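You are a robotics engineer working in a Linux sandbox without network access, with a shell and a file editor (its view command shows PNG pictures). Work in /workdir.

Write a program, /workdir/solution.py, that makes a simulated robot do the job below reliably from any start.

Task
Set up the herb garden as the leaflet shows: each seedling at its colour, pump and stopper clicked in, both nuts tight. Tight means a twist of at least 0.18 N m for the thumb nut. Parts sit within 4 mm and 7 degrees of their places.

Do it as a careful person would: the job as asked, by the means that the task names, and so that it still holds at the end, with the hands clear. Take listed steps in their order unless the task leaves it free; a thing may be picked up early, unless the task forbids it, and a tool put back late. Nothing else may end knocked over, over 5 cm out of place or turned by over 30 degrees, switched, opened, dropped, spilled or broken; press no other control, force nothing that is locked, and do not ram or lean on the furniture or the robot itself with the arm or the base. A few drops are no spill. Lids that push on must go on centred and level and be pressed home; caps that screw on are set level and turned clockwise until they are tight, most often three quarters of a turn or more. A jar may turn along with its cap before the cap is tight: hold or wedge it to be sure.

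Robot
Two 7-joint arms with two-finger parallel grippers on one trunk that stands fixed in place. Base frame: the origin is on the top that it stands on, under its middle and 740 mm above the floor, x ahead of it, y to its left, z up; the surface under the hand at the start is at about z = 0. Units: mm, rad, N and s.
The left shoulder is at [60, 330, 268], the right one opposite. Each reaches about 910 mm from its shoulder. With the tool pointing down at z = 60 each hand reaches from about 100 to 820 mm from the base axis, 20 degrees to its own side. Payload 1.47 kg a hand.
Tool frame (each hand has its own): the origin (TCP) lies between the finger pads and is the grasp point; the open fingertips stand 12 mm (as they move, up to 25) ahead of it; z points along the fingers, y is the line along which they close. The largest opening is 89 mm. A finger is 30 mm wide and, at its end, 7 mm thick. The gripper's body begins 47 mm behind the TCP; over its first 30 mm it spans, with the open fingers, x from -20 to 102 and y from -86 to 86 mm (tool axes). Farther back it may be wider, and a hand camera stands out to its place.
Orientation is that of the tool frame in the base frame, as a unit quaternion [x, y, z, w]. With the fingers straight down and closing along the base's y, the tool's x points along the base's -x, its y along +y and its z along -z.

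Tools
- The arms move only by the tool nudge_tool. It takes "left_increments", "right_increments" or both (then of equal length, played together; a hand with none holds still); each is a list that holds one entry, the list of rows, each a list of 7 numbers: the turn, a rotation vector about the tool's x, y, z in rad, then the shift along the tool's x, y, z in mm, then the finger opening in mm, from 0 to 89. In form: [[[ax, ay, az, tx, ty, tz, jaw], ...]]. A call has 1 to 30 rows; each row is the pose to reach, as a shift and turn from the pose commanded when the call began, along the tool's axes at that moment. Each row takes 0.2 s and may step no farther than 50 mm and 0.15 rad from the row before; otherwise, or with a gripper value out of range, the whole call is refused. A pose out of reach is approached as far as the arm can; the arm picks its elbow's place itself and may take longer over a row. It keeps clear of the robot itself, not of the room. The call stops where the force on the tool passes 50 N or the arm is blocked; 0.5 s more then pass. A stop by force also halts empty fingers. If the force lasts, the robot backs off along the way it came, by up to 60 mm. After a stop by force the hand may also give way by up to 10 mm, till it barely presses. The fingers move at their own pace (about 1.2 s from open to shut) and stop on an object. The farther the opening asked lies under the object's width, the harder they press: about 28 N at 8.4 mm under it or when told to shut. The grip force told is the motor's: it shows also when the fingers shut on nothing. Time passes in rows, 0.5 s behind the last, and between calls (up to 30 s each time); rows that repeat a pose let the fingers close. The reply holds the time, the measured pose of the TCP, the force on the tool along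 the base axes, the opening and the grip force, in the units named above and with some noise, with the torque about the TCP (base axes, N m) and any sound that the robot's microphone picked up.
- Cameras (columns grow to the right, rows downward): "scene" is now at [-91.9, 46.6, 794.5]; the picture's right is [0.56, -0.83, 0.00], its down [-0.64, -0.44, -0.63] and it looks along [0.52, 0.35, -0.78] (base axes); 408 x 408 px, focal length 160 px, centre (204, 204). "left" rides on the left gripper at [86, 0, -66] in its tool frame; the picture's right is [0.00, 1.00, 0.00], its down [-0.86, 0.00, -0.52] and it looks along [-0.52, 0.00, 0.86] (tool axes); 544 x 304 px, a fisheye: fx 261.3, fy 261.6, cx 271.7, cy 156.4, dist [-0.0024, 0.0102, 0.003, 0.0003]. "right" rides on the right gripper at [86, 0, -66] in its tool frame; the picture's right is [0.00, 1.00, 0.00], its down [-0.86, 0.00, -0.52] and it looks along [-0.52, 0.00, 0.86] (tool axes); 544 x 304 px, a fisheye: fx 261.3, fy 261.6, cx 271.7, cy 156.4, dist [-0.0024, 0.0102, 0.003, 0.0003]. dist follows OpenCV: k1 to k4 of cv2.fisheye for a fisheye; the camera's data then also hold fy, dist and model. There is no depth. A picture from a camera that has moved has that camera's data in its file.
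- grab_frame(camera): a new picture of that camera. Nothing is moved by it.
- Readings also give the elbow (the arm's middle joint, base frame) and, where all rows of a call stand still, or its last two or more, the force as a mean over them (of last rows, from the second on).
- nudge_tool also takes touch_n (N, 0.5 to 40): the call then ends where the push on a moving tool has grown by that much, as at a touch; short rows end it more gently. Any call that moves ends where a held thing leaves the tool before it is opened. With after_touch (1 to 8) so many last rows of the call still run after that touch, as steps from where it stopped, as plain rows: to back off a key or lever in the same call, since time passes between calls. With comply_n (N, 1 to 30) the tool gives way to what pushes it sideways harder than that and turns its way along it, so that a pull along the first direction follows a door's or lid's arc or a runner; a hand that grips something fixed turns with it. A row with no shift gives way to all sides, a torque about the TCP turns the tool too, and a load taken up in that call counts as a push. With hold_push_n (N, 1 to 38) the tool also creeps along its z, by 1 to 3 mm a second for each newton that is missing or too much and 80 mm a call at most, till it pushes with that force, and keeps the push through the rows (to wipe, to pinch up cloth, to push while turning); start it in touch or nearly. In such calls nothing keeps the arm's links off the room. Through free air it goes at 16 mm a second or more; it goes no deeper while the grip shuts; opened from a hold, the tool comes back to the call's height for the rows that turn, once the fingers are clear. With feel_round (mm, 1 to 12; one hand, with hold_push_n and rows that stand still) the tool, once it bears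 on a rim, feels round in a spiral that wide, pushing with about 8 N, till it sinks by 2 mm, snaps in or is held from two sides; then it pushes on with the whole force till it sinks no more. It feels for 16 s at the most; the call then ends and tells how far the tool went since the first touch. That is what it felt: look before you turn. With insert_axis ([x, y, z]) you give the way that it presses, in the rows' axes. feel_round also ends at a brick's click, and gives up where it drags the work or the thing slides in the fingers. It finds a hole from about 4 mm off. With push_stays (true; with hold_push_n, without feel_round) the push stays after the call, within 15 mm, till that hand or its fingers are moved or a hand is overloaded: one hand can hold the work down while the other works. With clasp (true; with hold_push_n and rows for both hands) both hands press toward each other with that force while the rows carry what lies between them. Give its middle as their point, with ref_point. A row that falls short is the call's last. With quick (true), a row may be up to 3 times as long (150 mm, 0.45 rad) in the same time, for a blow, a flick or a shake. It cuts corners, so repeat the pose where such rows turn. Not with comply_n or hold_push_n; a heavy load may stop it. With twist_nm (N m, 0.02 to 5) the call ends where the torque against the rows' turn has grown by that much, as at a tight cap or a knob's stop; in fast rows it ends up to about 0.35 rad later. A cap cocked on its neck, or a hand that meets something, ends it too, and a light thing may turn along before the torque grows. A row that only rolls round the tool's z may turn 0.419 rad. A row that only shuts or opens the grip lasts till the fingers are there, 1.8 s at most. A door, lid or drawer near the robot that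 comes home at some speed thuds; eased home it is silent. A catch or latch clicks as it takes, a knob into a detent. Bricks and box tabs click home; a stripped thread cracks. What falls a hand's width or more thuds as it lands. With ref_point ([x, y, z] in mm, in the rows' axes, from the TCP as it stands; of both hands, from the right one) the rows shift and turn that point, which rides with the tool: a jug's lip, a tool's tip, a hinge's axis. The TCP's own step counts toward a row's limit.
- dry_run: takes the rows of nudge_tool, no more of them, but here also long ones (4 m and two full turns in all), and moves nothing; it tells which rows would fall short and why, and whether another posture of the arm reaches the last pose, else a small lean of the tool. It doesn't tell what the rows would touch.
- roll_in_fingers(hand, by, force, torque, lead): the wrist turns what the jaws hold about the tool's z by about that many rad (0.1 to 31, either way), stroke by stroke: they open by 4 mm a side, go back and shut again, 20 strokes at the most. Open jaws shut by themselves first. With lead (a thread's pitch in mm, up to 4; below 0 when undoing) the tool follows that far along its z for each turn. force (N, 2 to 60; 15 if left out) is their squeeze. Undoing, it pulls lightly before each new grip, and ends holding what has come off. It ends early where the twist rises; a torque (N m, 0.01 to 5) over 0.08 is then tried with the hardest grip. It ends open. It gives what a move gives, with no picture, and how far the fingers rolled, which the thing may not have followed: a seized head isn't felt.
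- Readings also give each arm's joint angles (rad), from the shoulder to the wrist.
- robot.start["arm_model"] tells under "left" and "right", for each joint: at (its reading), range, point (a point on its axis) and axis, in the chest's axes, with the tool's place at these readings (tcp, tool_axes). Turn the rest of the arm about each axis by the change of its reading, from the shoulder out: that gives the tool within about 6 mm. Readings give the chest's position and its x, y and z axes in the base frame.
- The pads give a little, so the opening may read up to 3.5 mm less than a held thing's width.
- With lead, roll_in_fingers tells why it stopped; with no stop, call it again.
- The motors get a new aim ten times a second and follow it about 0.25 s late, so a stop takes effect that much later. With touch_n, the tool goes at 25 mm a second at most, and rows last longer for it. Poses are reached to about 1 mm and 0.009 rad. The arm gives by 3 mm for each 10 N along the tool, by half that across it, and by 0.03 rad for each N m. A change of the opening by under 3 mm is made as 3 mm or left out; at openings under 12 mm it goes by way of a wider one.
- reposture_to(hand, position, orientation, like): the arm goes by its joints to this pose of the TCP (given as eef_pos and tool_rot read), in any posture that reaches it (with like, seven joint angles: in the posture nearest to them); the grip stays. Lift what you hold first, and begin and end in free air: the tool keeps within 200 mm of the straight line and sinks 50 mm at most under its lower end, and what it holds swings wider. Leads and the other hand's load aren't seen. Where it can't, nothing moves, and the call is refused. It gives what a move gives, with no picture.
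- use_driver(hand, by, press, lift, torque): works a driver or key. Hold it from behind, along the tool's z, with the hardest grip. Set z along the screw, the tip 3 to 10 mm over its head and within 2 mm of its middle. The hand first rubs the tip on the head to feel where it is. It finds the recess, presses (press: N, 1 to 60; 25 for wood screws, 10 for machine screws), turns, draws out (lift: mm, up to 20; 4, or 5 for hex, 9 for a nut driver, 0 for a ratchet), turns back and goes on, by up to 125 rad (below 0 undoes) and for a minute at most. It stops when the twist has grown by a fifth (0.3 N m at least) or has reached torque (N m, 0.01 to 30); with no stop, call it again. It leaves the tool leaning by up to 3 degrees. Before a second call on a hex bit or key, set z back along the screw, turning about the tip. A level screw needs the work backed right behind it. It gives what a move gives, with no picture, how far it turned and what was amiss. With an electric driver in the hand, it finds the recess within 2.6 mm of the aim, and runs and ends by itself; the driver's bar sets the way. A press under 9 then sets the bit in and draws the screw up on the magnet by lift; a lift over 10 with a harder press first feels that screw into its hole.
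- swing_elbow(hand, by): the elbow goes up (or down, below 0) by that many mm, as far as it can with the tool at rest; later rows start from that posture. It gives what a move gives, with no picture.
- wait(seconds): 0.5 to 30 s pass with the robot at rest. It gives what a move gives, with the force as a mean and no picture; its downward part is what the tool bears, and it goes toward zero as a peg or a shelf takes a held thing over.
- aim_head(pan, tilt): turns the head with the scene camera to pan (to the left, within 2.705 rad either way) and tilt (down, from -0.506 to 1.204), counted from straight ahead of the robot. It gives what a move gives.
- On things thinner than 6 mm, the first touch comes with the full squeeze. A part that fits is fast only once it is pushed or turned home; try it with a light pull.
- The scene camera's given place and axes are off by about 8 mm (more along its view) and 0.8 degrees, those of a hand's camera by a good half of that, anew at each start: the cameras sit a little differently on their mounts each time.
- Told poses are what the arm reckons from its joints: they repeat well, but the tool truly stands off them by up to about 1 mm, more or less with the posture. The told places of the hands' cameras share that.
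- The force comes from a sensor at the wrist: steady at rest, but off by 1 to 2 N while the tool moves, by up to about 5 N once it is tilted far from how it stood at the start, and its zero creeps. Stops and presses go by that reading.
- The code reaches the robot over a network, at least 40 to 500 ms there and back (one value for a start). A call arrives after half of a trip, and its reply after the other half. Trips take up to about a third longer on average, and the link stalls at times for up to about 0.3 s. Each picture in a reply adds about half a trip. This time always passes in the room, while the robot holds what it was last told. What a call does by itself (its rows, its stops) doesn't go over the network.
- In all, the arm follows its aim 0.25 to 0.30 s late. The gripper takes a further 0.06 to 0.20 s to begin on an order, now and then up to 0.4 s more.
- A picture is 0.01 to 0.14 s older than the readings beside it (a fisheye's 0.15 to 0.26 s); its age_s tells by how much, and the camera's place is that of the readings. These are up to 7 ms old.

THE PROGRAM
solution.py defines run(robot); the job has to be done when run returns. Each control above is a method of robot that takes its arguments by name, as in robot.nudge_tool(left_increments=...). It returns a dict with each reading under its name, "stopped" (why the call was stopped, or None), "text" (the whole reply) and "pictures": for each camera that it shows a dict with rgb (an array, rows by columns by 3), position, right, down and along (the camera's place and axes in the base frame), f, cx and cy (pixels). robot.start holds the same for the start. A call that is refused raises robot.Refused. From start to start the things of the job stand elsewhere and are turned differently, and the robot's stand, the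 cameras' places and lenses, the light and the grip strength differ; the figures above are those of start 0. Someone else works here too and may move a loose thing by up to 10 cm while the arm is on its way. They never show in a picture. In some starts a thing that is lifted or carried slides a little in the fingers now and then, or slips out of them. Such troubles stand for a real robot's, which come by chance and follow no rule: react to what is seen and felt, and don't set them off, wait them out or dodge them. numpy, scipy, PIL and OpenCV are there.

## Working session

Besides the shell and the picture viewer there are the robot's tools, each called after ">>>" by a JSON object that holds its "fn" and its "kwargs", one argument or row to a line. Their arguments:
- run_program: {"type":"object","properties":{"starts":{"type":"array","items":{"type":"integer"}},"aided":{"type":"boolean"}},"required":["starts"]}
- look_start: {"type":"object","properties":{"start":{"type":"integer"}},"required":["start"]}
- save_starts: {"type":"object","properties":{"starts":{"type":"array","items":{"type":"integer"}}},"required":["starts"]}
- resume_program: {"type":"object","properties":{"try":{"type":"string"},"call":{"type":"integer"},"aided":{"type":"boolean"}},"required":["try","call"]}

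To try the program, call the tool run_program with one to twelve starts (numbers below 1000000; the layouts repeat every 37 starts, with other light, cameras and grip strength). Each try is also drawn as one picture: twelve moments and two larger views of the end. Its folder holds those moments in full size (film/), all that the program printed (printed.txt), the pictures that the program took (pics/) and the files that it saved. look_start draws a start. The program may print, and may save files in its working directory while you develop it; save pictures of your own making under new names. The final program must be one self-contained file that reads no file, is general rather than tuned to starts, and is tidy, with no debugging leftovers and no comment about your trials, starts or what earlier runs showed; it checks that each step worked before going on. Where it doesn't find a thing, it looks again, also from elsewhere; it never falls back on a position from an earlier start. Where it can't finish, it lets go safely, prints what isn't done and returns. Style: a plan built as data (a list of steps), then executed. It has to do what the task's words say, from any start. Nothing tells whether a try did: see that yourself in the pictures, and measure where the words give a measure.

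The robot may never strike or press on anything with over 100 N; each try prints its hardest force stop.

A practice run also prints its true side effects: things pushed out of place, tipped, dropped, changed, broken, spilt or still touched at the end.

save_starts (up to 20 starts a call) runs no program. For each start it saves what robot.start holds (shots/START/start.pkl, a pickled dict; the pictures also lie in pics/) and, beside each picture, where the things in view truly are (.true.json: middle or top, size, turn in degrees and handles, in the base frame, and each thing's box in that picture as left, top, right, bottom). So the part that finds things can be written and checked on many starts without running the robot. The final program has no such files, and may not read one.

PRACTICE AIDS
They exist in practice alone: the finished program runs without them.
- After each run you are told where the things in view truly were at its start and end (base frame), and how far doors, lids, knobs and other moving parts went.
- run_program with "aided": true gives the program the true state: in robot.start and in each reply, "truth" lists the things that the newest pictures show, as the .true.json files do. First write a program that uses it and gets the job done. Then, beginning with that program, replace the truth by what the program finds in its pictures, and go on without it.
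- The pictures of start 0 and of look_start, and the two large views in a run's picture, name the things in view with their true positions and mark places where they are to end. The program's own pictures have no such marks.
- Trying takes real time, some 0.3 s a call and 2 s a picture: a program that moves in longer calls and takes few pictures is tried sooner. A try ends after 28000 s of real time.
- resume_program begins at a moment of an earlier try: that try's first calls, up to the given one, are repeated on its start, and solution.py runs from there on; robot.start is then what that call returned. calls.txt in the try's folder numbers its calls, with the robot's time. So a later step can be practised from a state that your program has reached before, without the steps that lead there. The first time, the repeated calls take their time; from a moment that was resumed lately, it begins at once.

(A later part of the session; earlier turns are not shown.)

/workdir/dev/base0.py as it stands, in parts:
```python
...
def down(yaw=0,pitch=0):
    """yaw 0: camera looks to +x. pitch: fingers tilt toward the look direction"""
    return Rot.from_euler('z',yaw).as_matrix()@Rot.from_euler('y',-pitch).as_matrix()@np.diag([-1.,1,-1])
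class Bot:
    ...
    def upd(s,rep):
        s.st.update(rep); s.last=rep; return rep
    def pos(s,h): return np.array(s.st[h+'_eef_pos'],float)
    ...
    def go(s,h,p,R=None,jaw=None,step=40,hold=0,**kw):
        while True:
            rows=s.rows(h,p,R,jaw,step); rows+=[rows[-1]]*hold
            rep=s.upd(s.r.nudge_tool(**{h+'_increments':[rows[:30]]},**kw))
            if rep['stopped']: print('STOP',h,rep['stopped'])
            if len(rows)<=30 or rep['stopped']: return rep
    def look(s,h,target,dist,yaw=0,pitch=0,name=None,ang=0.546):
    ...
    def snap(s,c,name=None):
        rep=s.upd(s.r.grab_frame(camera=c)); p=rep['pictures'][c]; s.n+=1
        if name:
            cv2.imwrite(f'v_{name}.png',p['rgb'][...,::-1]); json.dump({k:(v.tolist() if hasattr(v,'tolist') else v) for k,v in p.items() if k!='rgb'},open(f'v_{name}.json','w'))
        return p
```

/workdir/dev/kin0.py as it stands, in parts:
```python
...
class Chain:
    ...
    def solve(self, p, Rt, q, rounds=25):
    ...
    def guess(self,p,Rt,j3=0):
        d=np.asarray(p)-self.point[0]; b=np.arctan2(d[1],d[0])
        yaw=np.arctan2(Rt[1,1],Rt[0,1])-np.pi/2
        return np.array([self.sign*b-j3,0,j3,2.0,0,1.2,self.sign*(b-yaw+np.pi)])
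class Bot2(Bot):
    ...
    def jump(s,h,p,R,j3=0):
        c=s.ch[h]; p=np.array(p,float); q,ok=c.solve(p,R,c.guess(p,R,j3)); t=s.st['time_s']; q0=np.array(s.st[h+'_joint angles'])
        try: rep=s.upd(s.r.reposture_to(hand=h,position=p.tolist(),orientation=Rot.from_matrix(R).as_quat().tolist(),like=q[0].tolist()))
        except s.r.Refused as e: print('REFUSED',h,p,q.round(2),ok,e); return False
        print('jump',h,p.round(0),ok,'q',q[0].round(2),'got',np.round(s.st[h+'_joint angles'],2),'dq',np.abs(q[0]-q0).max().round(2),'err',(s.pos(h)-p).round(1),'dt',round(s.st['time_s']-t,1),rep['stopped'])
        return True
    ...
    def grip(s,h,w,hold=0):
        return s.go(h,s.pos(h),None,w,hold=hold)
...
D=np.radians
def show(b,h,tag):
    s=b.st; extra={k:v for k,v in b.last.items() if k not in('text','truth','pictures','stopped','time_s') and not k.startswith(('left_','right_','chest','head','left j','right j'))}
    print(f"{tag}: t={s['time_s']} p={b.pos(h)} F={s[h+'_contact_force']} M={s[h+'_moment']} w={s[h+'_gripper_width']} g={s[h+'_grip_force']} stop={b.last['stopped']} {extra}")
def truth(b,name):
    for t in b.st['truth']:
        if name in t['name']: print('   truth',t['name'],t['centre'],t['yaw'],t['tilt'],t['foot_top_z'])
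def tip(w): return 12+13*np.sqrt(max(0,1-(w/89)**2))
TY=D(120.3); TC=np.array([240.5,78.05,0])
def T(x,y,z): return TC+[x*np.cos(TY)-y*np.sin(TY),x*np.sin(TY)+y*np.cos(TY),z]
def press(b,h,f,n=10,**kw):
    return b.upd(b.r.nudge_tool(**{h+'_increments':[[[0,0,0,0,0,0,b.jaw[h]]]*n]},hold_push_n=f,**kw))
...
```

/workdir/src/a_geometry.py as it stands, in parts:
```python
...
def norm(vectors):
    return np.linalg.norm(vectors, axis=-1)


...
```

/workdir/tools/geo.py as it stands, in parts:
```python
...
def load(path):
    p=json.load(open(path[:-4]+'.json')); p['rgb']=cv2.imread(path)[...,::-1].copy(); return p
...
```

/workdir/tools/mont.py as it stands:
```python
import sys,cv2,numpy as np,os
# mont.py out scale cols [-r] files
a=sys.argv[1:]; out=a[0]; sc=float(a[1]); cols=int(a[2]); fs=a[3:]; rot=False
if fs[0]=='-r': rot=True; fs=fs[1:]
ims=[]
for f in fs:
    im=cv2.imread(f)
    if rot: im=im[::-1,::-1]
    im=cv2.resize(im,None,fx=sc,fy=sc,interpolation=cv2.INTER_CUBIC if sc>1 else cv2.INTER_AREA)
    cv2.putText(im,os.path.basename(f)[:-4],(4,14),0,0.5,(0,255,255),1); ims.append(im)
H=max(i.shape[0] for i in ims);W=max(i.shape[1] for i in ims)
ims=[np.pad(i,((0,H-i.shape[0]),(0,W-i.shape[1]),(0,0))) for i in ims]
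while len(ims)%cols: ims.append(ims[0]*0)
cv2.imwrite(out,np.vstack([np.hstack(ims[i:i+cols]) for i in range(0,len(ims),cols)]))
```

```bash
cd /workdir && tail -32 runs/008_start3/printed.txt | cut -c1-260; sed -i 's/false/False/g' dev/arm3.py; cat dev/base0.py dev/kin0.py dev/arm3.py dev/exp1.py > solution.py
```

```text
jump left [300. 650. 350.] [ True] q [-0.93 -0.26  0.    1.97  0.    1.44 -1.63] got [-0.88 -0.26 -0.04  1.97 -0.01  1.44 -1.61] dq 1.49 err [-0.6  0.   0. ] dt 2.6 None
jump right [ 330. -150.  250.] [ True] q [ 0.98 -0.6   0.    2.62 -0.67  1.18 -1.34] got [ 0.94 -0.6   0.03  2.62 -0.65  1.18 -1.36] dq 4.16 err [0.3 0.2 0. ] dt 5.7 None
at pump: t=14.8 p=[ 304.7 -148.8   28.1] F=[-0.5, -0.2, -0.5] M=[-0.02, -0.09, 0.03] w=54.8 g=0.0 stop=None {}
grip: t=16.8 p=[ 304.8 -148.4   29.1] F=[0.1, 0.8, 1.6] M=[0.04, -0.18, 0.06] w=34.0 g=27.9 stop=None {}
lift: t=19.1 p=[ 304.5 -149.5  227.6] F=[-0.6, -0.3, -1.5] M=[-0.01, -0.12, 0.04] w=34.0 g=27.9 stop=None {}
REFUSED right [ 298.041 -156.891  176.555] [[ 0.63 -1.67  0.    3.57 -0.    0.28  0.  ]] [False] it found no way there; nothing moved
   truth water pump [308.0, -151.0, 216.0] -115.0 90 [198.0, 233.0]
over: t=25.4 p=[ 298.7 -155.2   56.9] F=[-0.5, -0.9, -2.1] M=[0.19, -0.17, 0.05] w=34.0 g=27.1 stop=None {'right hand out of reach, approached as far as the arm can': "row 19 (row 19: the arm would meet the robot's body; short by 8.0 mm and 0.105 rad)"}
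down: t=26.6 p=[ 299.  -155.4   57. ] F=[-0.5, -0.9, -2.2] M=[0.2, -0.18, 0.05] w=34.0 g=28.2 stop=None {'right hand out of reach, approached as far as the arm can': "row 2 (row 2: the arm would meet the robot's body; short by 4.0 mm and 0.017 rad)"}
   truth water pump [307.0, -148.0, 52.0] -138.0 9 [25.0, 79.0]
open: t=28.4 p=[ 299.1 -155.6   55.8] F=[-0.1, -0.9, -1.6] M=[0.19, -0.15, 0.07] w=54.8 g=0.1 stop=None {}
   truth water pump [296.0, -157.0, 23.0] -102.0 0 [0.0, 46.0]
jump right [ 308. -150.  150.] [ True] q [ 0.63 -0.46  0.    2.72  0.    0.89  1.68] got [ 0.64 -0.46 -0.    2.72 -0.    0.89  1.68] dq 2.81 err [-0.3  0.6  0.1] dt 4.5 None
   truth water pump [296.0, -157.0, 23.0] -102.0 0 [0.0, 46.0]
grip: t=38.1 p=[ 296.4 -157.5   39.7] F=[-0.1, 0.3, 0.2] M=[-0.05, 0.03, 0.0] w=33.5 g=27.1 stop=None {}
REFUSED right [179.957 181.657 240.   ] [[1.34 0.18 0.   1.79 0.   1.18 2.38]] [ True] it found no way there; nothing moved
over: t=44.7 p=[179.7 181.8  61.9] F=[0.0, -0.2, -0.7] M=[0.02, 0.0, 0.01] w=33.5 g=28.4 stop=None {'taken': ''}
STOP right stopped in row 11 (right hand): the force on the tool changed by as much as was asked; the commanded pose now lies on the row's line, as far along as the tool got
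touch: t=48.0 p=[179.7 181.7  45.3] F=[-0.2, -0.2, 0.2] M=[0.0, 0.0, 0.01] w=33.5 g=28.1 stop=stopped in row 11 (right hand): the force on the tool changed by as much as was asked; the commanded pose now lies on the row's line, as far along as the tool got {'s
   truth water pump [180.0, 182.0, 28.0] -102.0 0 [5.0, 51.0]
press10: t=51.2 p=[180.1 182.5  45.1] F=[-1.1, -4.6, 10.1] M=[-0.19, 0.04, -0.01] w=33.5 g=28.2 stop=None {}
press20: t=54.0 p=[180.3 183.2  44.9] F=[-0.9, -7.5, 20.2] M=[-0.25, 0.09, 0.01] w=33.5 g=27.7 stop=None {}
press30: t=56.8 p=[181.  184.8  43.6] F=[-1.8, -11.2, 29.3] M=[-0.28, 0.17, 0.01] w=33.5 g=28.1 stop=None {'heard': 'snap'}
press38: t=59.6 p=[180.6 186.9  37.9] F=[-2.4, -12.5, 38.0] M=[-0.45, 0.25, 0.03] w=33.5 g=27.9 stop=None {}
   truth water pump [181.0, 186.0, 27.0] -103.0 0 [4.0, 50.0]
stay: t=61.0 p=[180.7 187.   37.9] F=[-2.7, -12.4, 37.7] M=[-0.44, 0.11, 0.01] w=33.5 g=28.0 stop=None {}
open: t=63.2 p=[180.5 186.1  37.8] F=[0.2, -0.1, -0.2] M=[0.01, 0.04, 0.0] w=47.5 g=0.0 stop=None {}
   truth water pump [181.0, 185.0, 27.0] -103.0 0 [4.0, 50.0]
   truth herb garden tank [242.0, 81.0, 35.0] 120.0 0 [0.0, 70.0]
jump right [ 400. -300.  330.] [ True] q [ 0.09 -0.47  0.    2.19  0.    1.42  1.66] got [ 0.09 -0.47 -0.    2.19  0.    1.41  1.66] dq 0.88 err [-0.3 -0.4  0.3] dt 2.3 None
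```

>>> {"fn": "resume_program", "kwargs": {
  "try": "008_start3",
  "call": 39,
  "aided": true
}}

```text
start 3: the program did not end by itself; ended at 25224 s after 21177 calls; force stops 0; side effects: herb stopper is still touched; picture: runs/010_start3/film.png
truly, at the start (base frame, mm): herb garden tank middle [241.0, 78.0, 35.0], turned 120.0 degrees; planting deck middle [346.0, 347.0, 26.0], turned 1.0 degrees; net basket middle [58.0, -195.0, 26.0], turned -93.0 degrees; basil seedling middle [352.0, -355.0, 47.0], turned -90.0 degrees; net basket middle [394.0, -471.0, 26.0], turned -167.0 degrees; thyme seedling middle [244.0, -355.0, 47.0], turned -90.0 degrees; net basket middle [168.0, -217.0, 26.0], turned 27.0 degrees; mint seedling middle [515.0, -468.0, 43.0], turned 132.0 degrees; net basket middle [580.0, -257.0, 26.0], turned 104.0 degrees; sage seedling middle [292.0, -257.0, 43.0], turned 125.0 degrees; lamp post middle [352.0, 450.0, 115.0], turned -85.0 degrees; lamp post middle [416.0, 456.0, 115.0], turned -85.0 degrees; grow lamp middle [434.0, 89.0, 22.0], turned -90.0 degrees; water pump middle [308.0, -150.0, 17.0], turned -31.0 degrees; thumb nut middle [480.0, -142.0, 10.0], turned -75.0 degrees; thumb nut middle [397.0, -159.0, 10.0], turned -21.0 degrees
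truly, at the end (base frame, mm): herb garden tank middle [239.0, 75.0, 35.0], turned 120.0 degrees; planting deck middle [346.0, 347.0, 26.0], turned 1.0 degrees; net basket middle [58.0, -195.0, 26.0], turned -93.0 degrees; basil seedling middle [352.0, -355.0, 47.0], turned -90.0 degrees; net basket middle [394.0, -471.0, 26.0], turned -167.0 degrees; thyme seedling middle [244.0, -355.0, 47.0], turned -90.0 degrees; net basket middle [168.0, -217.0, 26.0], turned 27.0 degrees; mint seedling middle [515.0, -468.0, 43.0], turned 132.0 degrees; sage seedling middle [292.0, -257.0, 43.0], turned 125.0 degrees; lamp post middle [352.0, 450.0, 115.0], turned -85.0 degrees; lamp post middle [416.0, 456.0, 115.0], turned -85.0 degrees; grow lamp middle [434.0, 89.0, 22.0], turned -90.0 degrees; water pump middle [179.0, 179.0, 28.0], turned -135.0 degrees; thumb nut middle [480.0, -142.0, 10.0], turned -75.0 degrees; filler stopper middle [205.0, 129.0, 164.0], turned -66.0 degrees; lamp rest middle [434.0, 89.0, 7.0], turned -90.0 degrees
47]] [False] it found no way there; nothing moved
at deck: t=83.8 p=[299.5 338.5 116.2] F=[-0.2, -0.3, -0.4] M=[0.03, -0.05, 0.01] w=25.7 g=0.1 stop=None {'right hand out of reach, approached as far as the arm can': 'row 1 (row 1: the arm would meet the other arm; short by 10.0 mm and 0.017 rad)', 'stops so far': '1, the hardest at 50 N'}
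grip: t=85.8 p=[299.5 338.5 116.1] F=[-0.3, -0.4, -0.4] M=[0.04, -0.05, 0.02] w=0.0 g=23.0 stop=None {'stops so far': '1, the hardest at 50 N'}
lift: t=87.8 p=[301.4 345.3 109.7] F=[-0.2, -0.2, -0.2] M=[0.04, -0.06, 0.02] w=0.0 g=23.0 stop=None {'right hand out of reach, approached as far as the arm can': 'row 3 (row 3: the arm would meet the other arm; short by 5.0 mm and 0.017 rad)', 'stops so far': '1, the hardest at 50 N'}
   truth planting deck [346.0, 347.0, 26.0] 1.0 0 [14.0, 38.0]
   truth deck rest [346.0, 347.0, 7.0] 1.0 0 [0.0, 14.0]
lift: t=90.9 p=[305.8 351.5 240. ] F=[-0.3, -0.1, -0.6] M=[0.0, -0.07, 0.0] w=0.0 g=23.0 stop=None {'right hand out of reach, approached as far as the arm can': 'row 4 (row 4: the arm is stretched; short by 28.0 mm and 0.017 rad)', 'stops so far': '1, the hardest at 50 N'}
   truth planting deck [346.0, 347.0, 26.0] 1.0 0 [14.0, 38.0]
   truth planting deck [346.0, 347.0, 26.0] 1.0 0 [14.0, 38.0]
   truth deck rest [346.0, 347.0, 7.0] 1.0 0 [0.0, 14.0]
over: t=97.9 p=[223.1  26.6 130.8] F=[0.4, 0.3, -0.6] M=[-0.01, 0.07, 0.04] w=0.0 g=22.8 stop=None {'taken': ''}
touch: t=103.1 p=[223.6  26.8  92.1] F=[0.4, -0.1, -0.5] M=[0.04, 0.07, 0.02] w=0.0 g=22.9 stop=None {'stops so far': '1, the hardest at 50 N'}
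want [223.473  26.889 100.389]
   truth planting deck [346.0, 347.0, 26.0] 1.0 0 [14.0, 38.0]
   truth deck rest [346.0, 347.0, 7.0] 1.0 0 [0.0, 14.0]
open: t=105.0 p=[223.9  26.8  92. ] F=[2.2, 0.3, -0.6] M=[0.09, 0.01, 0.01] w=24.0 g=0.1 stop=None {'stops so far': '1, the hardest at 50 N'}
   truth planting deck [346.0, 347.0, 26.0] 1.0 0 [14.0, 38.0]
   truth herb garden tank [239.0, 75.0, 35.0] 120.0 0 [0.0, 70.0]
jump right [ 358. -213.  238.] [ True] q [ 0.38 -0.52  0.    2.5   0.    1.17 -0.97] got [ 0.38 -0.52  0.    2.5   0.    1.17 -0.97] dq 2.17 err [0.2 0.2 0.1] dt 5.2 None
at stopper: t=118.1 p=[ 358.3 -212.8   38.1] F=[0.0, 0.1, -0.2] M=[-0.01, -0.01, 0.01] w=30.0 g=0.0 stop=None {'stops so far': '1, the hardest at 50 N'}
grip: t=119.9 p=[ 358.5 -212.8   38.3] F=[-0.2, 0.1, -0.1] M=[-0.02, -0.04, 0.01] w=8.1 g=27.6 stop=None {'stops so far': '1, the hardest at 50 N'}
```

```bash
cd /workdir && ls runs && cut -c1-300 runs/010_start3/printed.txt | head -40; du -sh runs/*; df -h . | tail -1
```

```text
002_start1
005_start3
006_start3
007_start3
008_start3
009_start3
010_start3
jump right [315. 123. 256.] [ True] q [1.06 0.15 0.   1.78 0.   1.21 0.53] got [ 1.    0.14  0.06  1.78 -0.01  1.21  0.55] dq 1.13 err [ 0.6 -1.1  0.8] dt 3.0 None
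{'name': 'herb garden tank', 'centre': [242.0, 78.0, 35.0], 'size': [356.0, 117.0, 70.0], 'yaw': 120.0, 'tilt': 0, 'foot_top_z': [0.0, 70.0]}
REFUSED right [226.207 387.227 237.651] [[ 1.48  1.05  0.    0.5  -0.42  1.55  1.47]] [False] it found no way there; nothing moved
at deck: t=83.8 p=[299.5 338.5 116.2] F=[-0.2, -0.3, -0.4] M=[0.03, -0.05, 0.01] w=25.7 g=0.1 stop=None {'right hand out of reach, approached as far as the arm can': 'row 1 (row 1: the arm would meet the other arm; short by 10.0 mm and 0.017 rad)', 'stops so far': '1, the hardest at 50 N'}
grip: t=85.8 p=[299.5 338.5 116.1] F=[-0.3, -0.4, -0.4] M=[0.04, -0.05, 0.02] w=0.0 g=23.0 stop=None {'stops so far': '1, the hardest at 50 N'}
lift: t=87.8 p=[301.4 345.3 109.7] F=[-0.2, -0.2, -0.2] M=[0.04, -0.06, 0.02] w=0.0 g=23.0 stop=None {'right hand out of reach, approached as far as the arm can': 'row 3 (row 3: the arm would meet the other arm; short by 5.0 mm and 0.017 rad)', 'stops so far': '1, the hardest at 50 N'}
   truth planting deck [346.0, 347.0, 26.0] 1.0 0 [14.0, 38.0]
   truth deck rest [346.0, 347.0, 7.0] 1.0 0 [0.0, 14.0]
lift: t=90.9 p=[305.8 351.5 240. ] F=[-0.3, -0.1, -0.6] M=[0.0, -0.07, 0.0] w=0.0 g=23.0 stop=None {'right hand out of reach, approached as far as the arm can': 'row 4 (row 4: the arm is stretched; short by 28.0 mm and 0.017 rad)', 'stops so far': '1, the hardest at 50 N'}
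   truth planting deck [346.0, 347.0, 26.0] 1.0 0 [14.0, 38.0]
   truth planting deck [346.0, 347.0, 26.0] 1.0 0 [14.0, 38.0]
   truth deck rest [346.0, 347.0, 7.0] 1.0 0 [0.0, 14.0]
over: t=97.9 p=[223.1  26.6 130.8] F=[0.4, 0.3, -0.6] M=[-0.01, 0.07, 0.04] w=0.0 g=22.8 stop=None {'taken': ''}
touch: t=103.1 p=[223.6  26.8  92.1] F=[0.4, -0.1, -0.5] M=[0.04, 0.07, 0.02] w=0.0 g=22.9 stop=None {'stops so far': '1, the hardest at 50 N'}
want [223.473  26.889 100.389]
   truth planting deck [346.0, 347.0, 26.0] 1.0 0 [14.0, 38.0]
   truth deck rest [346.0, 347.0, 7.0] 1.0 0 [0.0, 14.0]
open: t=105.0 p=[223.9  26.8  92. ] F=[2.2, 0.3, -0.6] M=[0.09, 0.01, 0.01] w=24.0 g=0.1 stop=None {'stops so far': '1, the hardest at 50 N'}
   truth planting deck [346.0, 347.0, 26.0] 1.0 0 [14.0, 38.0]
   truth herb garden tank [239.0, 75.0, 35.0] 120.0 0 [0.0, 70.0]
jump right [ 358. -213.  238.] [ True] q [ 0.38 -0.52  0.    2.5   0.    1.17 -0.97] got [ 0.38 -0.52  0.    2.5   0.    1.17 -0.97] dq 2.17 err [0.2 0.2 0.1] dt 5.2 None
at stopper: t=118.1 p=[ 358.3 -212.8   38.1] F=[0.0, 0.1, -0.2] M=[-0.01, -0.01, 0.01] w=30.0 g=0.0 stop=None {'stops so far': '1, the hardest at 50 N'}
grip: t=119.9 p=[ 358.5 -212.8   38.3] F=[-0.2, 0.1, -0.1] M=[-0.02, -0.04, 0.01] w=8.1 g=27.6 stop=None {'stops so far': '1, the hardest at 50 N'}
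760K	runs/002_start1
9.5M	runs/005_start3
19M	runs/006_start3
11M	runs/007_start3
11M	runs/008_start3
2.8M	runs/009_start3
8.9M	runs/010_start3
/dev/vda        252G  1.6G   80G   2% /
```

```bash
cd /workdir && python3 - <<'EOF'
s=open('dev/base0.py').read()
s=s.replace("        while True:\n            rows=s.rows","        for _ in range(2):\n            rows=s.rows")
s=s.replace("if len(rows)<=30 or rep['stopped']: return rep","if len(rows)<=30 or rep['stopped']: break\n        if any('out of reach' in k for k in rep): print('OOR',h,np.round(p),[v for k,v in rep.items() if 'out of reach' in k])\n        return rep")
s=s.replace("        s.st.update(rep); s.last=rep; return rep","        s.calls=getattr(s,'calls',0)+1\n        if s.calls>500: raise RuntimeError('budget')\n        s.st.update(rep); s.last=rep; return rep")
s=s.replace("print('STOP',h,rep['stopped'])","print('STOP',h,rep['stopped'][:70])")
open('dev/base0.py','w').write(s)
s=open('dev/kin0.py').read()
s=s.replace("('text','truth','pictures','stopped','time_s')","('text','truth','pictures','stopped','time_s','stops so far','taken')").replace("stop={b.last['stopped']} ","").replace("'left_','right_',","'left','right',")
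s=s.replace("        print('jump'","        if 0: print('jump'")
open('dev/kin0.py','w').write(s)
EOF
cat > dev/exp1.py <<'EOF'
def tr(b,name,k=0):
    return [t for t in b.st['truth'] if name in t['name']][k]
def Dk(x,y,z): 
    a=D(0.8); return np.array([346.3+x*np.cos(a)-y*np.sin(a),347.3+x*np.sin(a)+y*np.cos(a),14+z])
def via(b,h,p,R):
    if not b.jump(h,p,R): b.go(h,p,R)
def near(b,name,p):
    ts=[t for t in b.st['truth'] if name in t['name']]
    if ts:
        t=min(ts,key=lambda t:np.linalg.norm(np.array(t['centre'])-p)); print('   truth',t['name'],t['centre'],t['yaw'],t['tilt'],t['foot_top_z'])
def run(robot):
    global TC,TY
    b=Bot2(robot); h='left'; TC=np.array([241,77.9,0]); TY=D(120.35)
    R=down(D(0.8),D(25)); w=12; zt=R[:,2]
    zc=13.5+tip(w)*np.cos(D(25))+15*np.sin(D(25))
    p=Dk(-30,41.6,zc); R=down(D(180.8),D(-25))
    b.go(h,[389,45,400]); via(b,h,p-zt*100+Z*200,R); b.grip(h,26); b.go(h,p-zt*100,R,touch_n=10); b.snap(h,'d0')
    b.go(h,p-zt*30,R,touch_n=10); b.go(h,p,R,step=10,touch_n=6); show(b,h,'at deck'); b.snap(h,'d1')
    b.grip(h,0); show(b,h,'grip'); b.go(h,p+Z*15,R,step=5,hold=2); show(b,h,'lift'); b.snap(h,'d2'); truth(b,'planting')
    b.go(h,p+[0,-30,60],R);b.go(h,p+[0,-30,290],R,hold=2); show(b,h,'lift'); b.snap(h,'d3'); truth(b,'planting')
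    R=down(TY+np.pi,D(-25)); p=T(-30,41.6,58+zc)
    b.go(h,[330,150,330],down(D(240),D(-25))); b.go(h,p+Z*220,R); b.go(h,p+Z*30,R,hold=2); b.snap(h,'d4'); truth(b,'planting'); show(b,h,'over'); print(b.st['left_joint angles'])
    b.go(h,p-Z*8,R,step=2,touch_n=4); show(b,h,'touch'); print('want',p); b.snap(h,'d5'); truth(b,'planting')
    b.grip(h,24); show(b,h,'open'); b.go(h,b.pos(h)+Z*200,hold=2); b.snap(h,'d6'); truth(b,'planting'); truth(b,'tank')
    via(b,h,[150,650,380],down(D(180))); h='right'
    R=down(D(77+180)); p=np.array([358,-212.6,13+25.])
    via(b,h,p+Z*200,R); b.grip(h,30); b.go(h,p+Z*30,R,hold=2); b.snap(h,'s0'); b.go(h,p,R,step=10,touch_n=6); show(b,h,'at stopper')
    b.grip(h,0); show(b,h,'grip'); b.go(h,p+Z*200,R,hold=2); b.snap(h,'s1'); truth(b,'stopper')
    R=down(D(200)); p=T(122,0,64-9.75+38)
    via(b,h,p+Z*150,R); b.go(h,p+Z*18,R,hold=2); b.snap(h,'s2'); b.go(h,p-Z*3,R,step=2,touch_n=4); show(b,h,'touch'); print('want',p)
    for f in(8,14,20,26,32,38):
        r=press(b,h,f); show(b,h,f'press{f}')
        if r.get('heard'): break
    b.snap(h,'s3'); b.go(h,b.pos(h),R); b.grip(h,30); b.go(h,b.pos(h)+Z*120,hold=2); b.snap(h,'s4'); truth(b,'stopper'); truth(b,'planting'); truth(b,'tank')
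    for k,(c,x) in enumerate([((394,-470),-98),((168,-217),-40),((580,-257),18)]):
        bear=np.arctan2(c[1]+330,c[0]-60); R=down(bear+np.pi); p=np.array([*c,41.5+tip(47)])
        if k==1: R=down(bear+np.pi,D(20)); p=p+[0,0,4]-R[:,2]*[20,20,0]
        via(b,h,p+Z*200,R)
        b.grip(h,62); b.go(h,p+Z*30,R,hold=2); b.snap(h,f'b{k}0'); b.go(h,p,R,step=10,touch_n=6); show(b,h,'at basket')
        b.grip(h,[45,43,30,45][k]); show(b,h,'grip'); b.go(h,p+Z*200,R,hold=2); b.snap(h,f'b{k}1'); near(b,'basket',b.pos(h))
        dR=Rot.from_euler('z',TY+np.pi/2-bear-np.pi).as_matrix(); R=dR@R; p=T(x,2,64-40.5)+dR@(p-[*c,0])
        via(b,h,p+Z*200,R); b.go(h,p+Z*50,R,hold=2); b.snap(h,f'b{k}2'); b.go(h,p-Z*3,R,step=4,touch_n=4); show(b,h,'touch'); print('want',p)
        b.grip(h,54); b.go(h,b.pos(h)+Z*120,hold=2); b.snap(h,f'b{k}3'); near(b,'basket',b.pos(h))
    for k,(n,c,x) in enumerate([('basil',(352,-355,4),-98),('thyme',(244,-355,4),-40),('mint',(515,-468,0),18)]):
        R=down(np.pi); p=np.array(c)+[0,0,52+tip(33)]
        if k<2: R=down(np.pi/2)
        via(b,h,p+Z*200,R)
        b.grip(h,56); b.go(h,p+Z*50,R,hold=2); b.snap(h,f'h{k}0'); b.go(h,p,R,step=10,touch_n=6); show(b,h,'at '+n)
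        b.grip(h,[32,30,20][k]); show(b,h,'grip'); b.go(h,p+Z*200,R,hold=2); b.snap(h,f'h{k}1'); near(b,n,b.pos(h))
        R=down(TY+np.pi); p=T(x,2,26+52+tip(33))
        via(b,h,p+Z*200,R); b.go(h,p+Z*55,R,hold=2); b.snap(h,f'h{k}2'); b.go(h,p-Z*6,R,step=4,touch_n=3); show(b,h,'touch'); print('want',p); near(b,n,b.pos(h))
        b.grip(h,46); b.go(h,b.pos(h)+Z*120,hold=2); b.snap(h,f'h{k}3'); near(b,n,b.pos(h))
EOF
cat dev/base0.py dev/kin0.py dev/exp1.py > solution.py; grep -n "while" solution.py
```

```text
(no output)
```

>>> {"fn": "run_program", "kwargs": {
  "starts": [3],
  "aided": true
}}

```text
start 3: the program ran to its end; ended at 242 s after 139 calls; force stops 0; side effects: none; picture: runs/011_start3/film.png
truly, at the start (base frame, mm): herb garden tank middle [241.0, 78.0, 35.0], turned 120.0 degrees; planting deck middle [346.0, 347.0, 26.0], turned 1.0 degrees; net basket middle [58.0, -195.0, 26.0], turned -93.0 degrees; basil seedling middle [352.0, -355.0, 47.0], turned -90.0 degrees; net basket middle [394.0, -471.0, 26.0], turned -167.0 degrees; thyme seedling middle [244.0, -355.0, 47.0], turned -90.0 degrees; net basket middle [168.0, -217.0, 26.0], turned 27.0 degrees; mint seedling middle [515.0, -468.0, 43.0], turned 132.0 degrees; net basket middle [580.0, -257.0, 26.0], turned 104.0 degrees; sage seedling middle [292.0, -257.0, 43.0], turned 125.0 degrees; lamp post middle [352.0, 450.0, 115.0], turned -85.0 degrees; lamp post middle [416.0, 456.0, 115.0], turned -85.0 degrees; grow lamp middle [434.0, 89.0, 22.0], turned -90.0 degrees; water pump middle [308.0, -150.0, 17.0], turned -31.0 degrees; thumb nut middle [480.0, -142.0, 10.0], turned -75.0 degrees; thumb nut middle [397.0, -159.0, 10.0], turned -21.0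 degrees
truly, at the end (base frame, mm): herb garden tank middle [238.0, 76.0, 35.0], turned 120.0 degrees; planting deck middle [346.0, 347.0, 26.0], turned 1.0 degrees; net basket middle [58.0, -195.0, 26.0], turned -93.0 degrees; basil seedling middle [289.0, -5.0, 50.0], turned 125.0 degrees; net basket middle [289.0, -6.0, 30.0], turned -116.0 degrees; thyme seedling middle [261.0, 44.0, 50.0], turned 121.0 degrees; net basket middle [261.0, 44.0, 30.0], turned 9.0 degrees; mint seedling middle [231.0, 91.0, 50.0], turned -106.0 degrees; net basket middle [231.0, 91.0, 30.0], turned 125.0 degrees; sage seedling middle [292.0, -257.0, 43.0], turned 125.0 degrees; lamp post middle [352.0, 450.0, 115.0], turned -85.0 degrees; lamp post middle [416.0, 456.0, 115.0], turned -85.0 degrees; grow lamp middle [434.0, 89.0, 22.0], turned -90.0 degrees; water pump middle [308.0, -150.0, 17.0], turned -31.0 degrees; thumb nut middle [480.0, -142.0, 10.0], turned -75.0 degrees; thumb nut middle [397.0, -159.0, 10.0], turned -21.0 degrees
t basket [168.0, -218.0, 225.0] 26.0 1 [200.0, 251.0]
touch: t=129.6 p=[265.   45.5  89.7] F=[0.2, 0.6, 0.1] M=[-0.08, 0.02, 0.03] w=47.5 g=18.0 {}
want [265.388  45.828  92.039]
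   truth net basket [262.0, 39.0, 30.0] 10.0 0 [4.0, 55.0]
at basket: t=142.2 p=[ 580.4 -256.5   64.3] F=[0.0, -0.1, 0.3] M=[0.02, 0.0, 0.01] w=61.6 g=0.0 {}
grip: t=143.8 p=[ 580.4 -256.5   64.7] F=[0.0, -0.1, 0.7] M=[0.02, 0.0, 0.01] w=47.2 g=28.0 {}
   truth net basket [579.0, -257.0, 225.0] 104.0 0 [200.0, 251.0]
touch: t=155.9 p=[230.3  92.5  84.6] F=[-0.1, -0.1, -0.1] M=[0.0, -0.01, 0.01] w=47.2 g=27.7 {}
want [230.179  92.423  88.039]
   truth net basket [232.0, 90.0, 30.0] 125.0 0 [4.0, 55.0]
at basil: t=168.3 p=[ 351.7 -354.6   80.1] F=[-0.2, -0.2, 0.2] M=[0.02, -0.03, 0.0] w=54.3 g=0.0 {}
grip: t=169.7 p=[ 351.8 -354.6   80.3] F=[-0.1, -0.1, 0.4] M=[0.02, -0.02, 0.0] w=32.4 g=0.7 {}
   truth basil seedling [353.0, -356.0, 246.0] -90.0 1 [202.0, 289.0]
touch: t=182.5 p=[289.   -8.2  96.2] F=[0.2, -0.3, -0.2] M=[0.06, 0.02, 0.02] w=32.7 g=0.1 {}
want [288.792  -7.68  102.073]
   truth basil seedling [289.0, -9.0, 62.0] 121.0 1 [19.0, 106.0]
   truth basil seedling [289.0, -5.0, 50.0] 125.0 0 [7.0, 93.0]
at thyme: t=196.4 p=[ 244.1 -354.9   80.1] F=[0.3, -0.1, -0.2] M=[0.01, 0.04, 0.01] w=55.6 g=0.1 {}
grip: t=198.9 p=[ 243.8 -354.8   79.9] F=[0.3, -0.1, 0.0] M=[0.01, 0.04, 0.01] w=32.4 g=15.7 {}
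   truth thyme seedling [244.0, -355.0, 247.0] -90.0 0 [204.0, 290.0]
touch: t=212.3 p=[260.3  42.7  95.8] F=[-0.2, -0.3, -0.2] M=[0.03, -0.04, 0.02] w=32.4 g=15.2 {}
want [259.485  42.371 102.073]
   truth thyme seedling [260.0, 43.0, 63.0] 120.0 0 [20.0, 106.0]
   truth thyme seedling [261.0, 44.0, 50.0] 121.0 0 [7.0, 93.0]
STOP right stopped in row 5 (right hand): the force on the tool changed by as muc
at mint: t=225.0 p=[ 516.1 -468.1   83.7] F=[0.0, -0.6, 0.4] M=[0.09, -0.06, -0.02] w=55.6 g=0.2 {'stopped in row 5 (right hand)': "the force on the tool changed by as much as was asked; the commanded pose now lies on the row's line, as far along as the tool got"}
grip: t=226.8 p=[ 515.7 -468.1   84.1] F=[0.9, -0.1, 1.8] M=[0.04, -0.13, 0.01] w=32.4 g=27.8 {}
   truth mint seedling [514.0, -468.0, 234.0] 132.0 1 [191.0, 278.0]
touch: t=238.2 p=[230.4  92.5  95.5] F=[-0.3, -0.4, -0.2] M=[0.06, -0.05, 0.01] w=32.4 g=27.6 {}
want [230.179  92.423 102.073]
   truth mint seedling [231.0, 91.0, 54.0] -108.0 1 [11.0, 98.0]
   truth mint seedling [231.0, 91.0, 50.0] -106.0 0 [7.0, 93.0]
```

```bash
cd /workdir && cut -c1-220 runs/011_start3/printed.txt | head -52; d=runs/011_start3/v_; python3 tools/mont.py pics/m.png 0.8 4 -r ${d}d0.png ${d}d1.png ${d}d2.png ${d}d4.png ${d}s1.png ${d}s3.png ${d}b01.png ${d}b02.png ${d}h00.png ${d}h01.png ${d}h12.png ${d}h23.png
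```

```text
OOR left [273. 388. 147.] ['row 5 (row 5: joint 2, 4 at its end (1 is at the shoulder); short by 20.0 mm and 0.0 rad)']
OOR left [303. 388.  84.] ['row 1 (row 1: joint 2, 4 at its end (1 is at the shoulder); short by 25.0 mm and 0.0 rad)']
OOR left [316. 388.  56.] ['row 2 (row 2: joint 2, 4 at its end (1 is at the shoulder); short by 11.0 mm and 0.0 rad)']
at deck: t=17.8 p=[281.6 388.5 155.9] F=[-0.1, 0.1, 0.6] M=[-0.03, 0.02, 0.01] w=25.9 g=0.1 {}
grip: t=19.6 p=[281.6 388.7 155.9] F=[-0.1, 0.0, 0.7] M=[-0.01, 0.03, 0.01] w=0.0 g=22.8 {}
OOR left [316. 388.  71.] ['row 3 (row 3: joint 2, 4 at its end (1 is at the shoulder); short by 6.0 mm and 0.0 rad)']
lift: t=21.0 p=[286.7 389.9 148.3] F=[-0.2, -0.1, 0.8] M=[-0.01, 0.03, 0.01] w=0.0 g=22.7 {}
   truth planting deck [346.0, 347.0, 26.0] 1.0 0 [14.0, 38.0]
OOR left [316. 358. 116.] ['row 1 (row 1: joint 2, 4 at its end (1 is at the shoulder); short by 9.0 mm and 0.0 rad)']
lift: t=24.7 p=[315.9 357.3 346.6] F=[0.0, 0.0, 0.4] M=[0.0, 0.02, 0.0] w=0.0 g=22.9 {}
   truth planting deck [346.0, 347.0, 26.0] 1.0 0 [14.0, 38.0]
   truth planting deck [346.0, 347.0, 26.0] 1.0 0 [14.0, 38.0]
over: t=32.7 p=[220.9  30.1 130.1] F=[0.2, 0.2, 0.0] M=[0.0, 0.0, 0.03] w=0.0 g=22.8 {}
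[-0.726, -0.293, 1.74, 2.239, 0.269, 1.311, 2.925]
touch: t=37.7 p=[220.2  31.   92.8] F=[0.4, 0.1, 0.1] M=[0.01, 0.02, 0.03] w=0.0 g=22.9 {}
want [220.26   30.992 100.389]
   truth planting deck [346.0, 347.0, 26.0] 1.0 0 [14.0, 38.0]
open: t=39.4 p=[220.6  31.3  92.7] F=[1.8, 1.5, -0.2] M=[0.03, -0.05, 0.02] w=23.5 g=0.0 {}
   truth planting deck [346.0, 347.0, 26.0] 1.0 0 [14.0, 38.0]
   truth herb garden tank [238.0, 76.0, 35.0] 120.0 0 [0.0, 70.0]
at stopper: t=59.3 p=[ 357.7 -212.6   38.4] F=[0.0, -0.1, -0.1] M=[0.01, -0.01, 0.01] w=29.7 g=0.1 {}
grip: t=60.9 p=[ 357.6 -212.6   38.4] F=[0.1, 0.0, -0.1] M=[0.0, 0.01, 0.0] w=0.0 g=22.4 {}
REFUSED right [179.356 183.181 242.25 ] [[1.34 0.18 0.   1.78 0.   1.18 0.99]] [ True] it found no way there; nothing moved
OOR right [179. 183. 242.] ['row 11 (row 11: the arm would meet the other arm; short by 5.0 mm and 0.017 rad)']
OOR right [179. 183. 110.] ['row 2 (row 2: the arm would meet the other arm; short by 30.0 mm and 0.0 rad)']
OOR right [179. 183.  89.] ['row 2 (row 2: the arm would meet the other arm; short by 4.0 mm and 0.0 rad)']
touch: t=70.8 p=[182.2 180.1 207.2] F=[-0.1, -0.2, -0.1] M=[0.04, -0.02, 0.0] w=0.0 g=22.5 {}
want [179.356 183.181  92.25 ]
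press8: t=73.4 p=[181.4 179.9 205.5] F=[0.0, 0.2, -0.2] M=[-0.02, 0.01, 0.0] w=0.0 g=22.8 {}
press14: t=74.7 p=[181.8 180.  199.2] F=[0.1, -0.1, -0.3] M=[0.01, 0.01, 0.0] w=0.0 g=23.3 {}
press20: t=75.7 p=[181.7 180.  199.3] F=[0.2, 0.1, -0.3] M=[-0.01, 0.03, 0.0] w=0.0 g=22.3 {}
press26: t=76.6 p=[181.7 180.  199.3] F=[0.1, 0.2, -0.3] M=[-0.02, 0.02, 0.0] w=0.0 g=22.4 {}
press32: t=77.6 p=[181.7 180.1 199.3] F=[0.3, 0.1, -0.3] M=[-0.02, 0.04, 0.0] w=0.0 g=22.7 {}
press38: t=78.6 p=[181.7 180.  199.3] F=[0.2, 0.1, -0.3] M=[-0.01, 0.03, 0.0] w=0.0 g=23.3 {}
OOR right [182. 180. 319.] ['row 1 (row 1: the arm would meet the other arm; short by 4.0 mm and 0.0 rad)']
   truth planting deck [346.0, 347.0, 26.0] 1.0 0 [14.0, 38.0]
   truth herb garden tank [238.0, 76.0, 35.0] 120.0 0 [0.0, 70.0]
at basket: t=93.0 p=[ 394.1 -469.5   63.8] F=[0.0, 0.2, -0.1] M=[-0.03, 0.0, 0.01] w=62.1 g=0.0 {}
grip: t=94.4 p=[ 394.3 -469.5   64.1] F=[0.1, 0.2, 0.1] M=[-0.01, 0.01, 0.01] w=47.2 g=17.9 {}
   truth net basket [395.0, -471.0, 226.0] -169.0 0 [200.0, 252.0]
touch: t=105.6 p=[288.3  -7.2  85.1] F=[0.1, 0.1, -0.4] M=[-0.01, 0.01, 0.01] w=47.2 g=17.5 {}
want [288.792  -7.68   88.039]
   truth net basket [289.0, -7.0, 30.0] -116.0 0 [4.0, 55.0]
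at basket: t=117.0 p=[ 172.3 -211.7   68.4] F=[-0.1, 0.4, -0.1] M=[-0.06, -0.02, 0.02] w=62.4 g=0.1 {}
grip: t=118.6 p=[ 172.2 -211.8   68.5] F=[0.0, 0.5, 0.1] M=[-0.07, 0.01, 0.02] w=47.5 g=17.9 {}
   truth net basket [168.0, -218.0, 225.0] 26.0 1 [200.0, 251.0]
touch: t=129.6 p=[265.   45.5  89.7] F=[0.2, 0.6, 0.1] M=[-0.08, 0.02, 0.03] w=47.5 g=18.0 {}
want [265.388  45.828  92.039]
   truth net basket [262.0, 39.0, 30.0] 10.0 0 [4.0, 55.0]
at basket: t=142.2 p=[ 580.4 -256.5   64.3] F=[0.0, -0.1, 0.3] M=[0.02, 0.0, 0.01] w=61.6 g=0.0 {}
grip: t=143.8 p=[ 580.4 -256.5   64.7] F=[0.0, -0.1, 0.7] M=[0.02, 0.0, 0.01] w=47.2 g=28.0 {}
   truth net basket [579.0, -257.0, 225.0] 104.0 0 [200.0, 251.0]
```

View /workdir/pics/m.png

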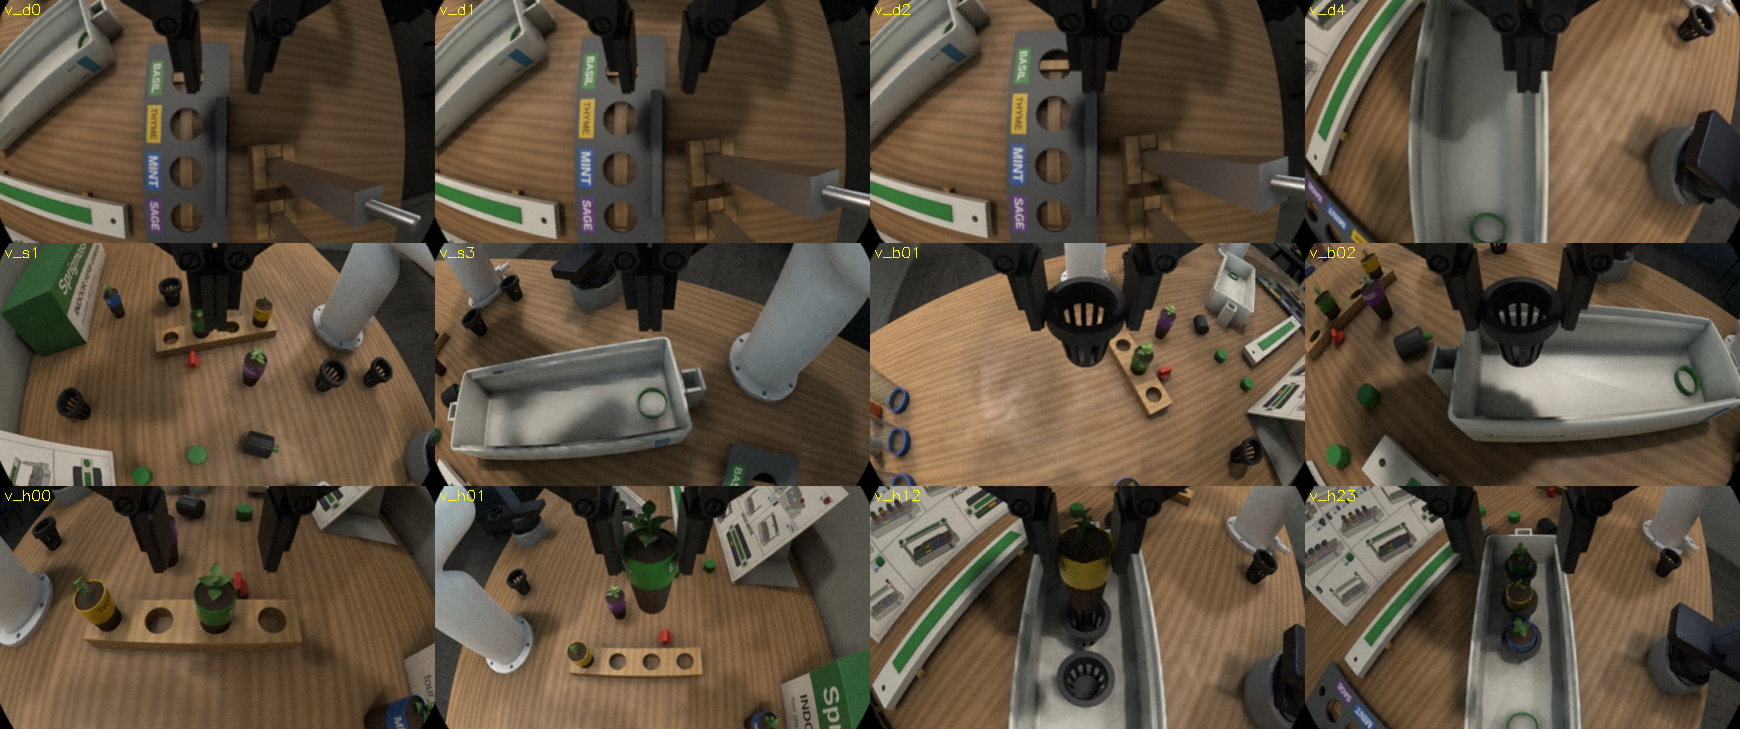

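```bash
cd /workdir && cat > /tmp/r.py <<'EOF'
exec(open('dev/base0.py').read()); exec(open('dev/kin0.py').read())
import glob
s=pickle.load(open('shots/3/start.pkl','rb')); c=Chain(s,'right')
print(c.point,c.axis,c.tcp,c.tool,c.low,c.high,sep='\n')
rs=np.arange(60,950,10.)
for pitch in(0,-20,-40,20,40):
  out=[]
  for z in(30,90,150,220,300,380,450,520,600):
    P=np.c_[60+rs,-330+0*rs,z+0*rs]; R=down(np.pi,D(pitch)); q,ok=c.solve(P,R,[c.guess(p,R) for p in P],40)
    out.append(f"{z}:{rs[ok].min():.0f}-{rs[ok].max():.0f}" if ok.any() else f'{z}:-')
  print(pitch,*out)
for k in range(37):
    T_={}
    for f in glob.glob(f'shots/{k}/pics/*.true.json'):
        j=json.load(open(f)); 
        for t in (j if isinstance(j,list) else j.get('things',[])): T_[t['name'],tuple(t['centre'])]=t
    t=[t for t in T_.values() if 'tank' in t['name']][0]; a=np.array([np.cos(D(t['yaw'])),np.sin(D(t['yaw']))]); cc=np.array(t['centre'][:2])
    print(k,[(np.round(cc+a*x).astype(int).tolist(),int(np.linalg.norm(cc+a*x-[60,330])),int(np.linalg.norm(cc+a*x-[60,-330]))) for x in(-164,164)])
EOF
python3 /tmp/r.py
```

```text
[[  60.2   -329.9    267.9  ]
 [  60.2   -329.9    267.9  ]
 [  60.19  -329.877  560.894]
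 [ 112.668 -329.915  560.902]
 [  35.079 -329.925  903.402]
 [  35.079 -329.925  903.402]
 [ -40.917 -329.936 1000.421]]
[[ 0.  0.  1.]
 [ 0.  1.  0.]
 [ 0. -0.  1.]
 [ 0.  1.  0.]
 [-0. -0.  1.]
 [ 0.  1.  0.]
 [-0. -0.  1.]]
[ -40.96  -329.921 1150.221]
[[-1. -0. -0.]
 [ 0. -1. -0.]
 [-0. -0.  1.]]
[-3.054 -2.025 -3.054 -0.052 -3.054 -1.658 -3.054]
[3.054 2.059 3.054 3.159 3.054 3.107 3.054]
0 30:220-720 90:200-720 150:140-710 220:60-690 300:60-660 380:60-610 450:60-560 520:60-490 600:60-360
-20 30:300-800 90:300-800 150:270-790 220:140-780 300:60-760 380:60-720 450:60-670 520:60-610 600:60-510
-40 30:320-850 90:360-860 150:360-860 220:330-850 300:180-840 380:60-810 450:60-780 520:60-730 600:60-660
20 30:130-630 90:110-630 150:60-620 220:60-600 300:60-560 380:60-520 450:60-460 520:60-380 600:60-250
40 30:60-540 90:60-540 150:60-530 220:60-520 300:60-490 380:60-440 450:60-390 520:60-320 600:60-200
0 [([164, 411], 131, 748), ([158, 739], 420, 1073)]
1 [([-29, 178], 176, 515), ([299, 178], 283, 561)]
2 [([317, 422], 272, 794), ([277, 96], 318, 478)]
3 [([323, -64], 473, 374), ([159, 220], 147, 558)]
4 [([42, 506], 177, 836), ([362, 580], 391, 958)]
5 [([179, 28], 325, 376), ([323, 322], 263, 703)]
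6 [([173, -103], 447, 253), ([371, -365], 761, 312)]
7 [([294, 431], 254, 796), ([288, 103], 321, 489)]
8 [([220, 402], 175, 749), ([282, 80], 334, 466)]
9 [([242, 564], 296, 912), ([260, 236], 220, 600)]
10 [([262, 105], 302, 479), ([290, 431], 251, 795)]
11 [([291, 394], 240, 759), ([309, 66], 362, 467)]
12 [([337, 411], 288, 791), ([309, 85], 349, 483)]
13 [([349, 659], 437, 1030), ([47, 531], 201, 861)]
14 [([267, 696], 420, 1046), ([-33, 562], 250, 897)]
15 [([301, 349], 241, 720), ([307, 21], 395, 429)]
16 [([345, 500], 332, 877), ([27, 580], 251, 910)]
17 [([253, 681], 400, 1029), ([241, 353], 182, 706)]
18 [([289, 112], 316, 498), ([233, 436], 202, 784)]
19 [([299, 332], 238, 703), ([333, 6], 423, 432)]
20 [([217, 309], 158, 657), ([211, -19], 380, 345)]
21 [([318, 425], 275, 797), ([296, 97], 331, 488)]
22 [([-36, 666], 349, 1001), ([292, 684], 422, 1039)]
23 [([-34, 203], 158, 541), ([294, 203], 266, 582)]
24 [([323, 511], 319, 881), ([-5, 529], 208, 861)]
25 [([317, 327], 257, 705), ([295, -1], 405, 404)]
26 [([271, 429], 232, 787), ([253, 101], 299, 472)]
27 [([239, 559], 290, 906), ([239, 231], 204, 588)]
28 [([4, 645], 320, 977), ([332, 623], 399, 990)]
29 [([232, 394], 183, 744), ([278, 70], 339, 455)]
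30 [([268, 237], 227, 603), ([262, -91], 466, 313)]
31 [([327, 427], 284, 802), ([333, 99], 357, 508)]
32 [([251, 438], 219, 791), ([211, 112], 265, 467)]
33 [([447, -180], 639, 414), ([119, -202], 535, 140)]
34 [([291, 476], 273, 838), ([493, 218], 447, 698)]
35 [([47, 505], 175, 834), ([339, 653], 427, 1022)]
36 [([275, 447], 245, 806), ([321, 123], 333, 522)]
```

```bash
cd /workdir && cat > dev/exp2.py <<'EOF'
import re
def row(b,h,p,R,w=40):
    p0,R0=b.pos(h),b.R(h)
    return [*map(float,Rot.from_matrix(R0.T@R).as_rotvec()),*map(float,R0.T@(np.array(p,float)-p0)),w]
def probe(b,h,p0,p1,R,w=40,raw=False):
    t=time.time(); r=b.r.dry_run(**{h+'_increments':[[row(b,h,p0,R,w),row(b,h,p1,R,w)]]})
    if raw: print({k:v for k,v in r.items() if k!='pictures'},time.time()-t)
    return r['text']
def brief(t,L):
    m=re.findall(r'row (\d+): ([^;]*); short by ([\d.]+) mm',t)
    return [(a,w[-14:],round(L+float(s))) for a,w,s in m] or t[:60]
def run(robot):
    b=Bot2(robot); h='left'
    b.go('right',[478,-390,400]); b.jump('right',[60,-760,420],down(D(90)))
    b.go(h,[389,45,400])
    B=np.array([60,330,0.]); e=np.array([1,0,0.])
    probe(b,h,B+e*400+Z*200,B+e*50+Z*200,down(0.5),raw=True)
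    for rel in(180,90,25):
      b.jump(h,B+e*400+Z*400,down(D(rel)))
      for pitch in ((0,20,40) if rel==180 else (0,) if rel==90 else (0,-20,-40)):
        print(rel,pitch,[(z,brief(probe(b,h,B+e*400+Z*z,B+e*20+Z*z,down(D(rel),D(pitch))),20)) for z in(40,100,190,240,330)])
    for rel in(180,90,25):
      b.jump(h,[400,100,400],down(D(rel-90)))
      print('pole',rel,[(z,brief(probe(b,h,[300,0,z],[0,0,z],down(D(rel-180))),0)) for z in(40,100,190,330,450)])
    b.jump(h,[300,0,400],down(D(90)))
    for yaw in(90,0,180):
      print('other',yaw,[(z,brief(probe(b,h,[200,-50,z],[60,-330,z],down(D(yaw))),0)) for z in(40,100,190,330)])
    b.jump(h,[60,760,420],down(D(-90))); h='right'
    b.jump(h,[400,-100,400],down(D(180)))
    for yaw in(120,200,270):
      print('other',yaw,[(z,brief(probe(b,h,[300,80,z],[60,330,z],down(D(yaw))),0)) for z in(40,100,190,240)])
EOF
cat dev/base0.py dev/kin0.py dev/exp2.py > solution.py
```

```text
(no output)
```

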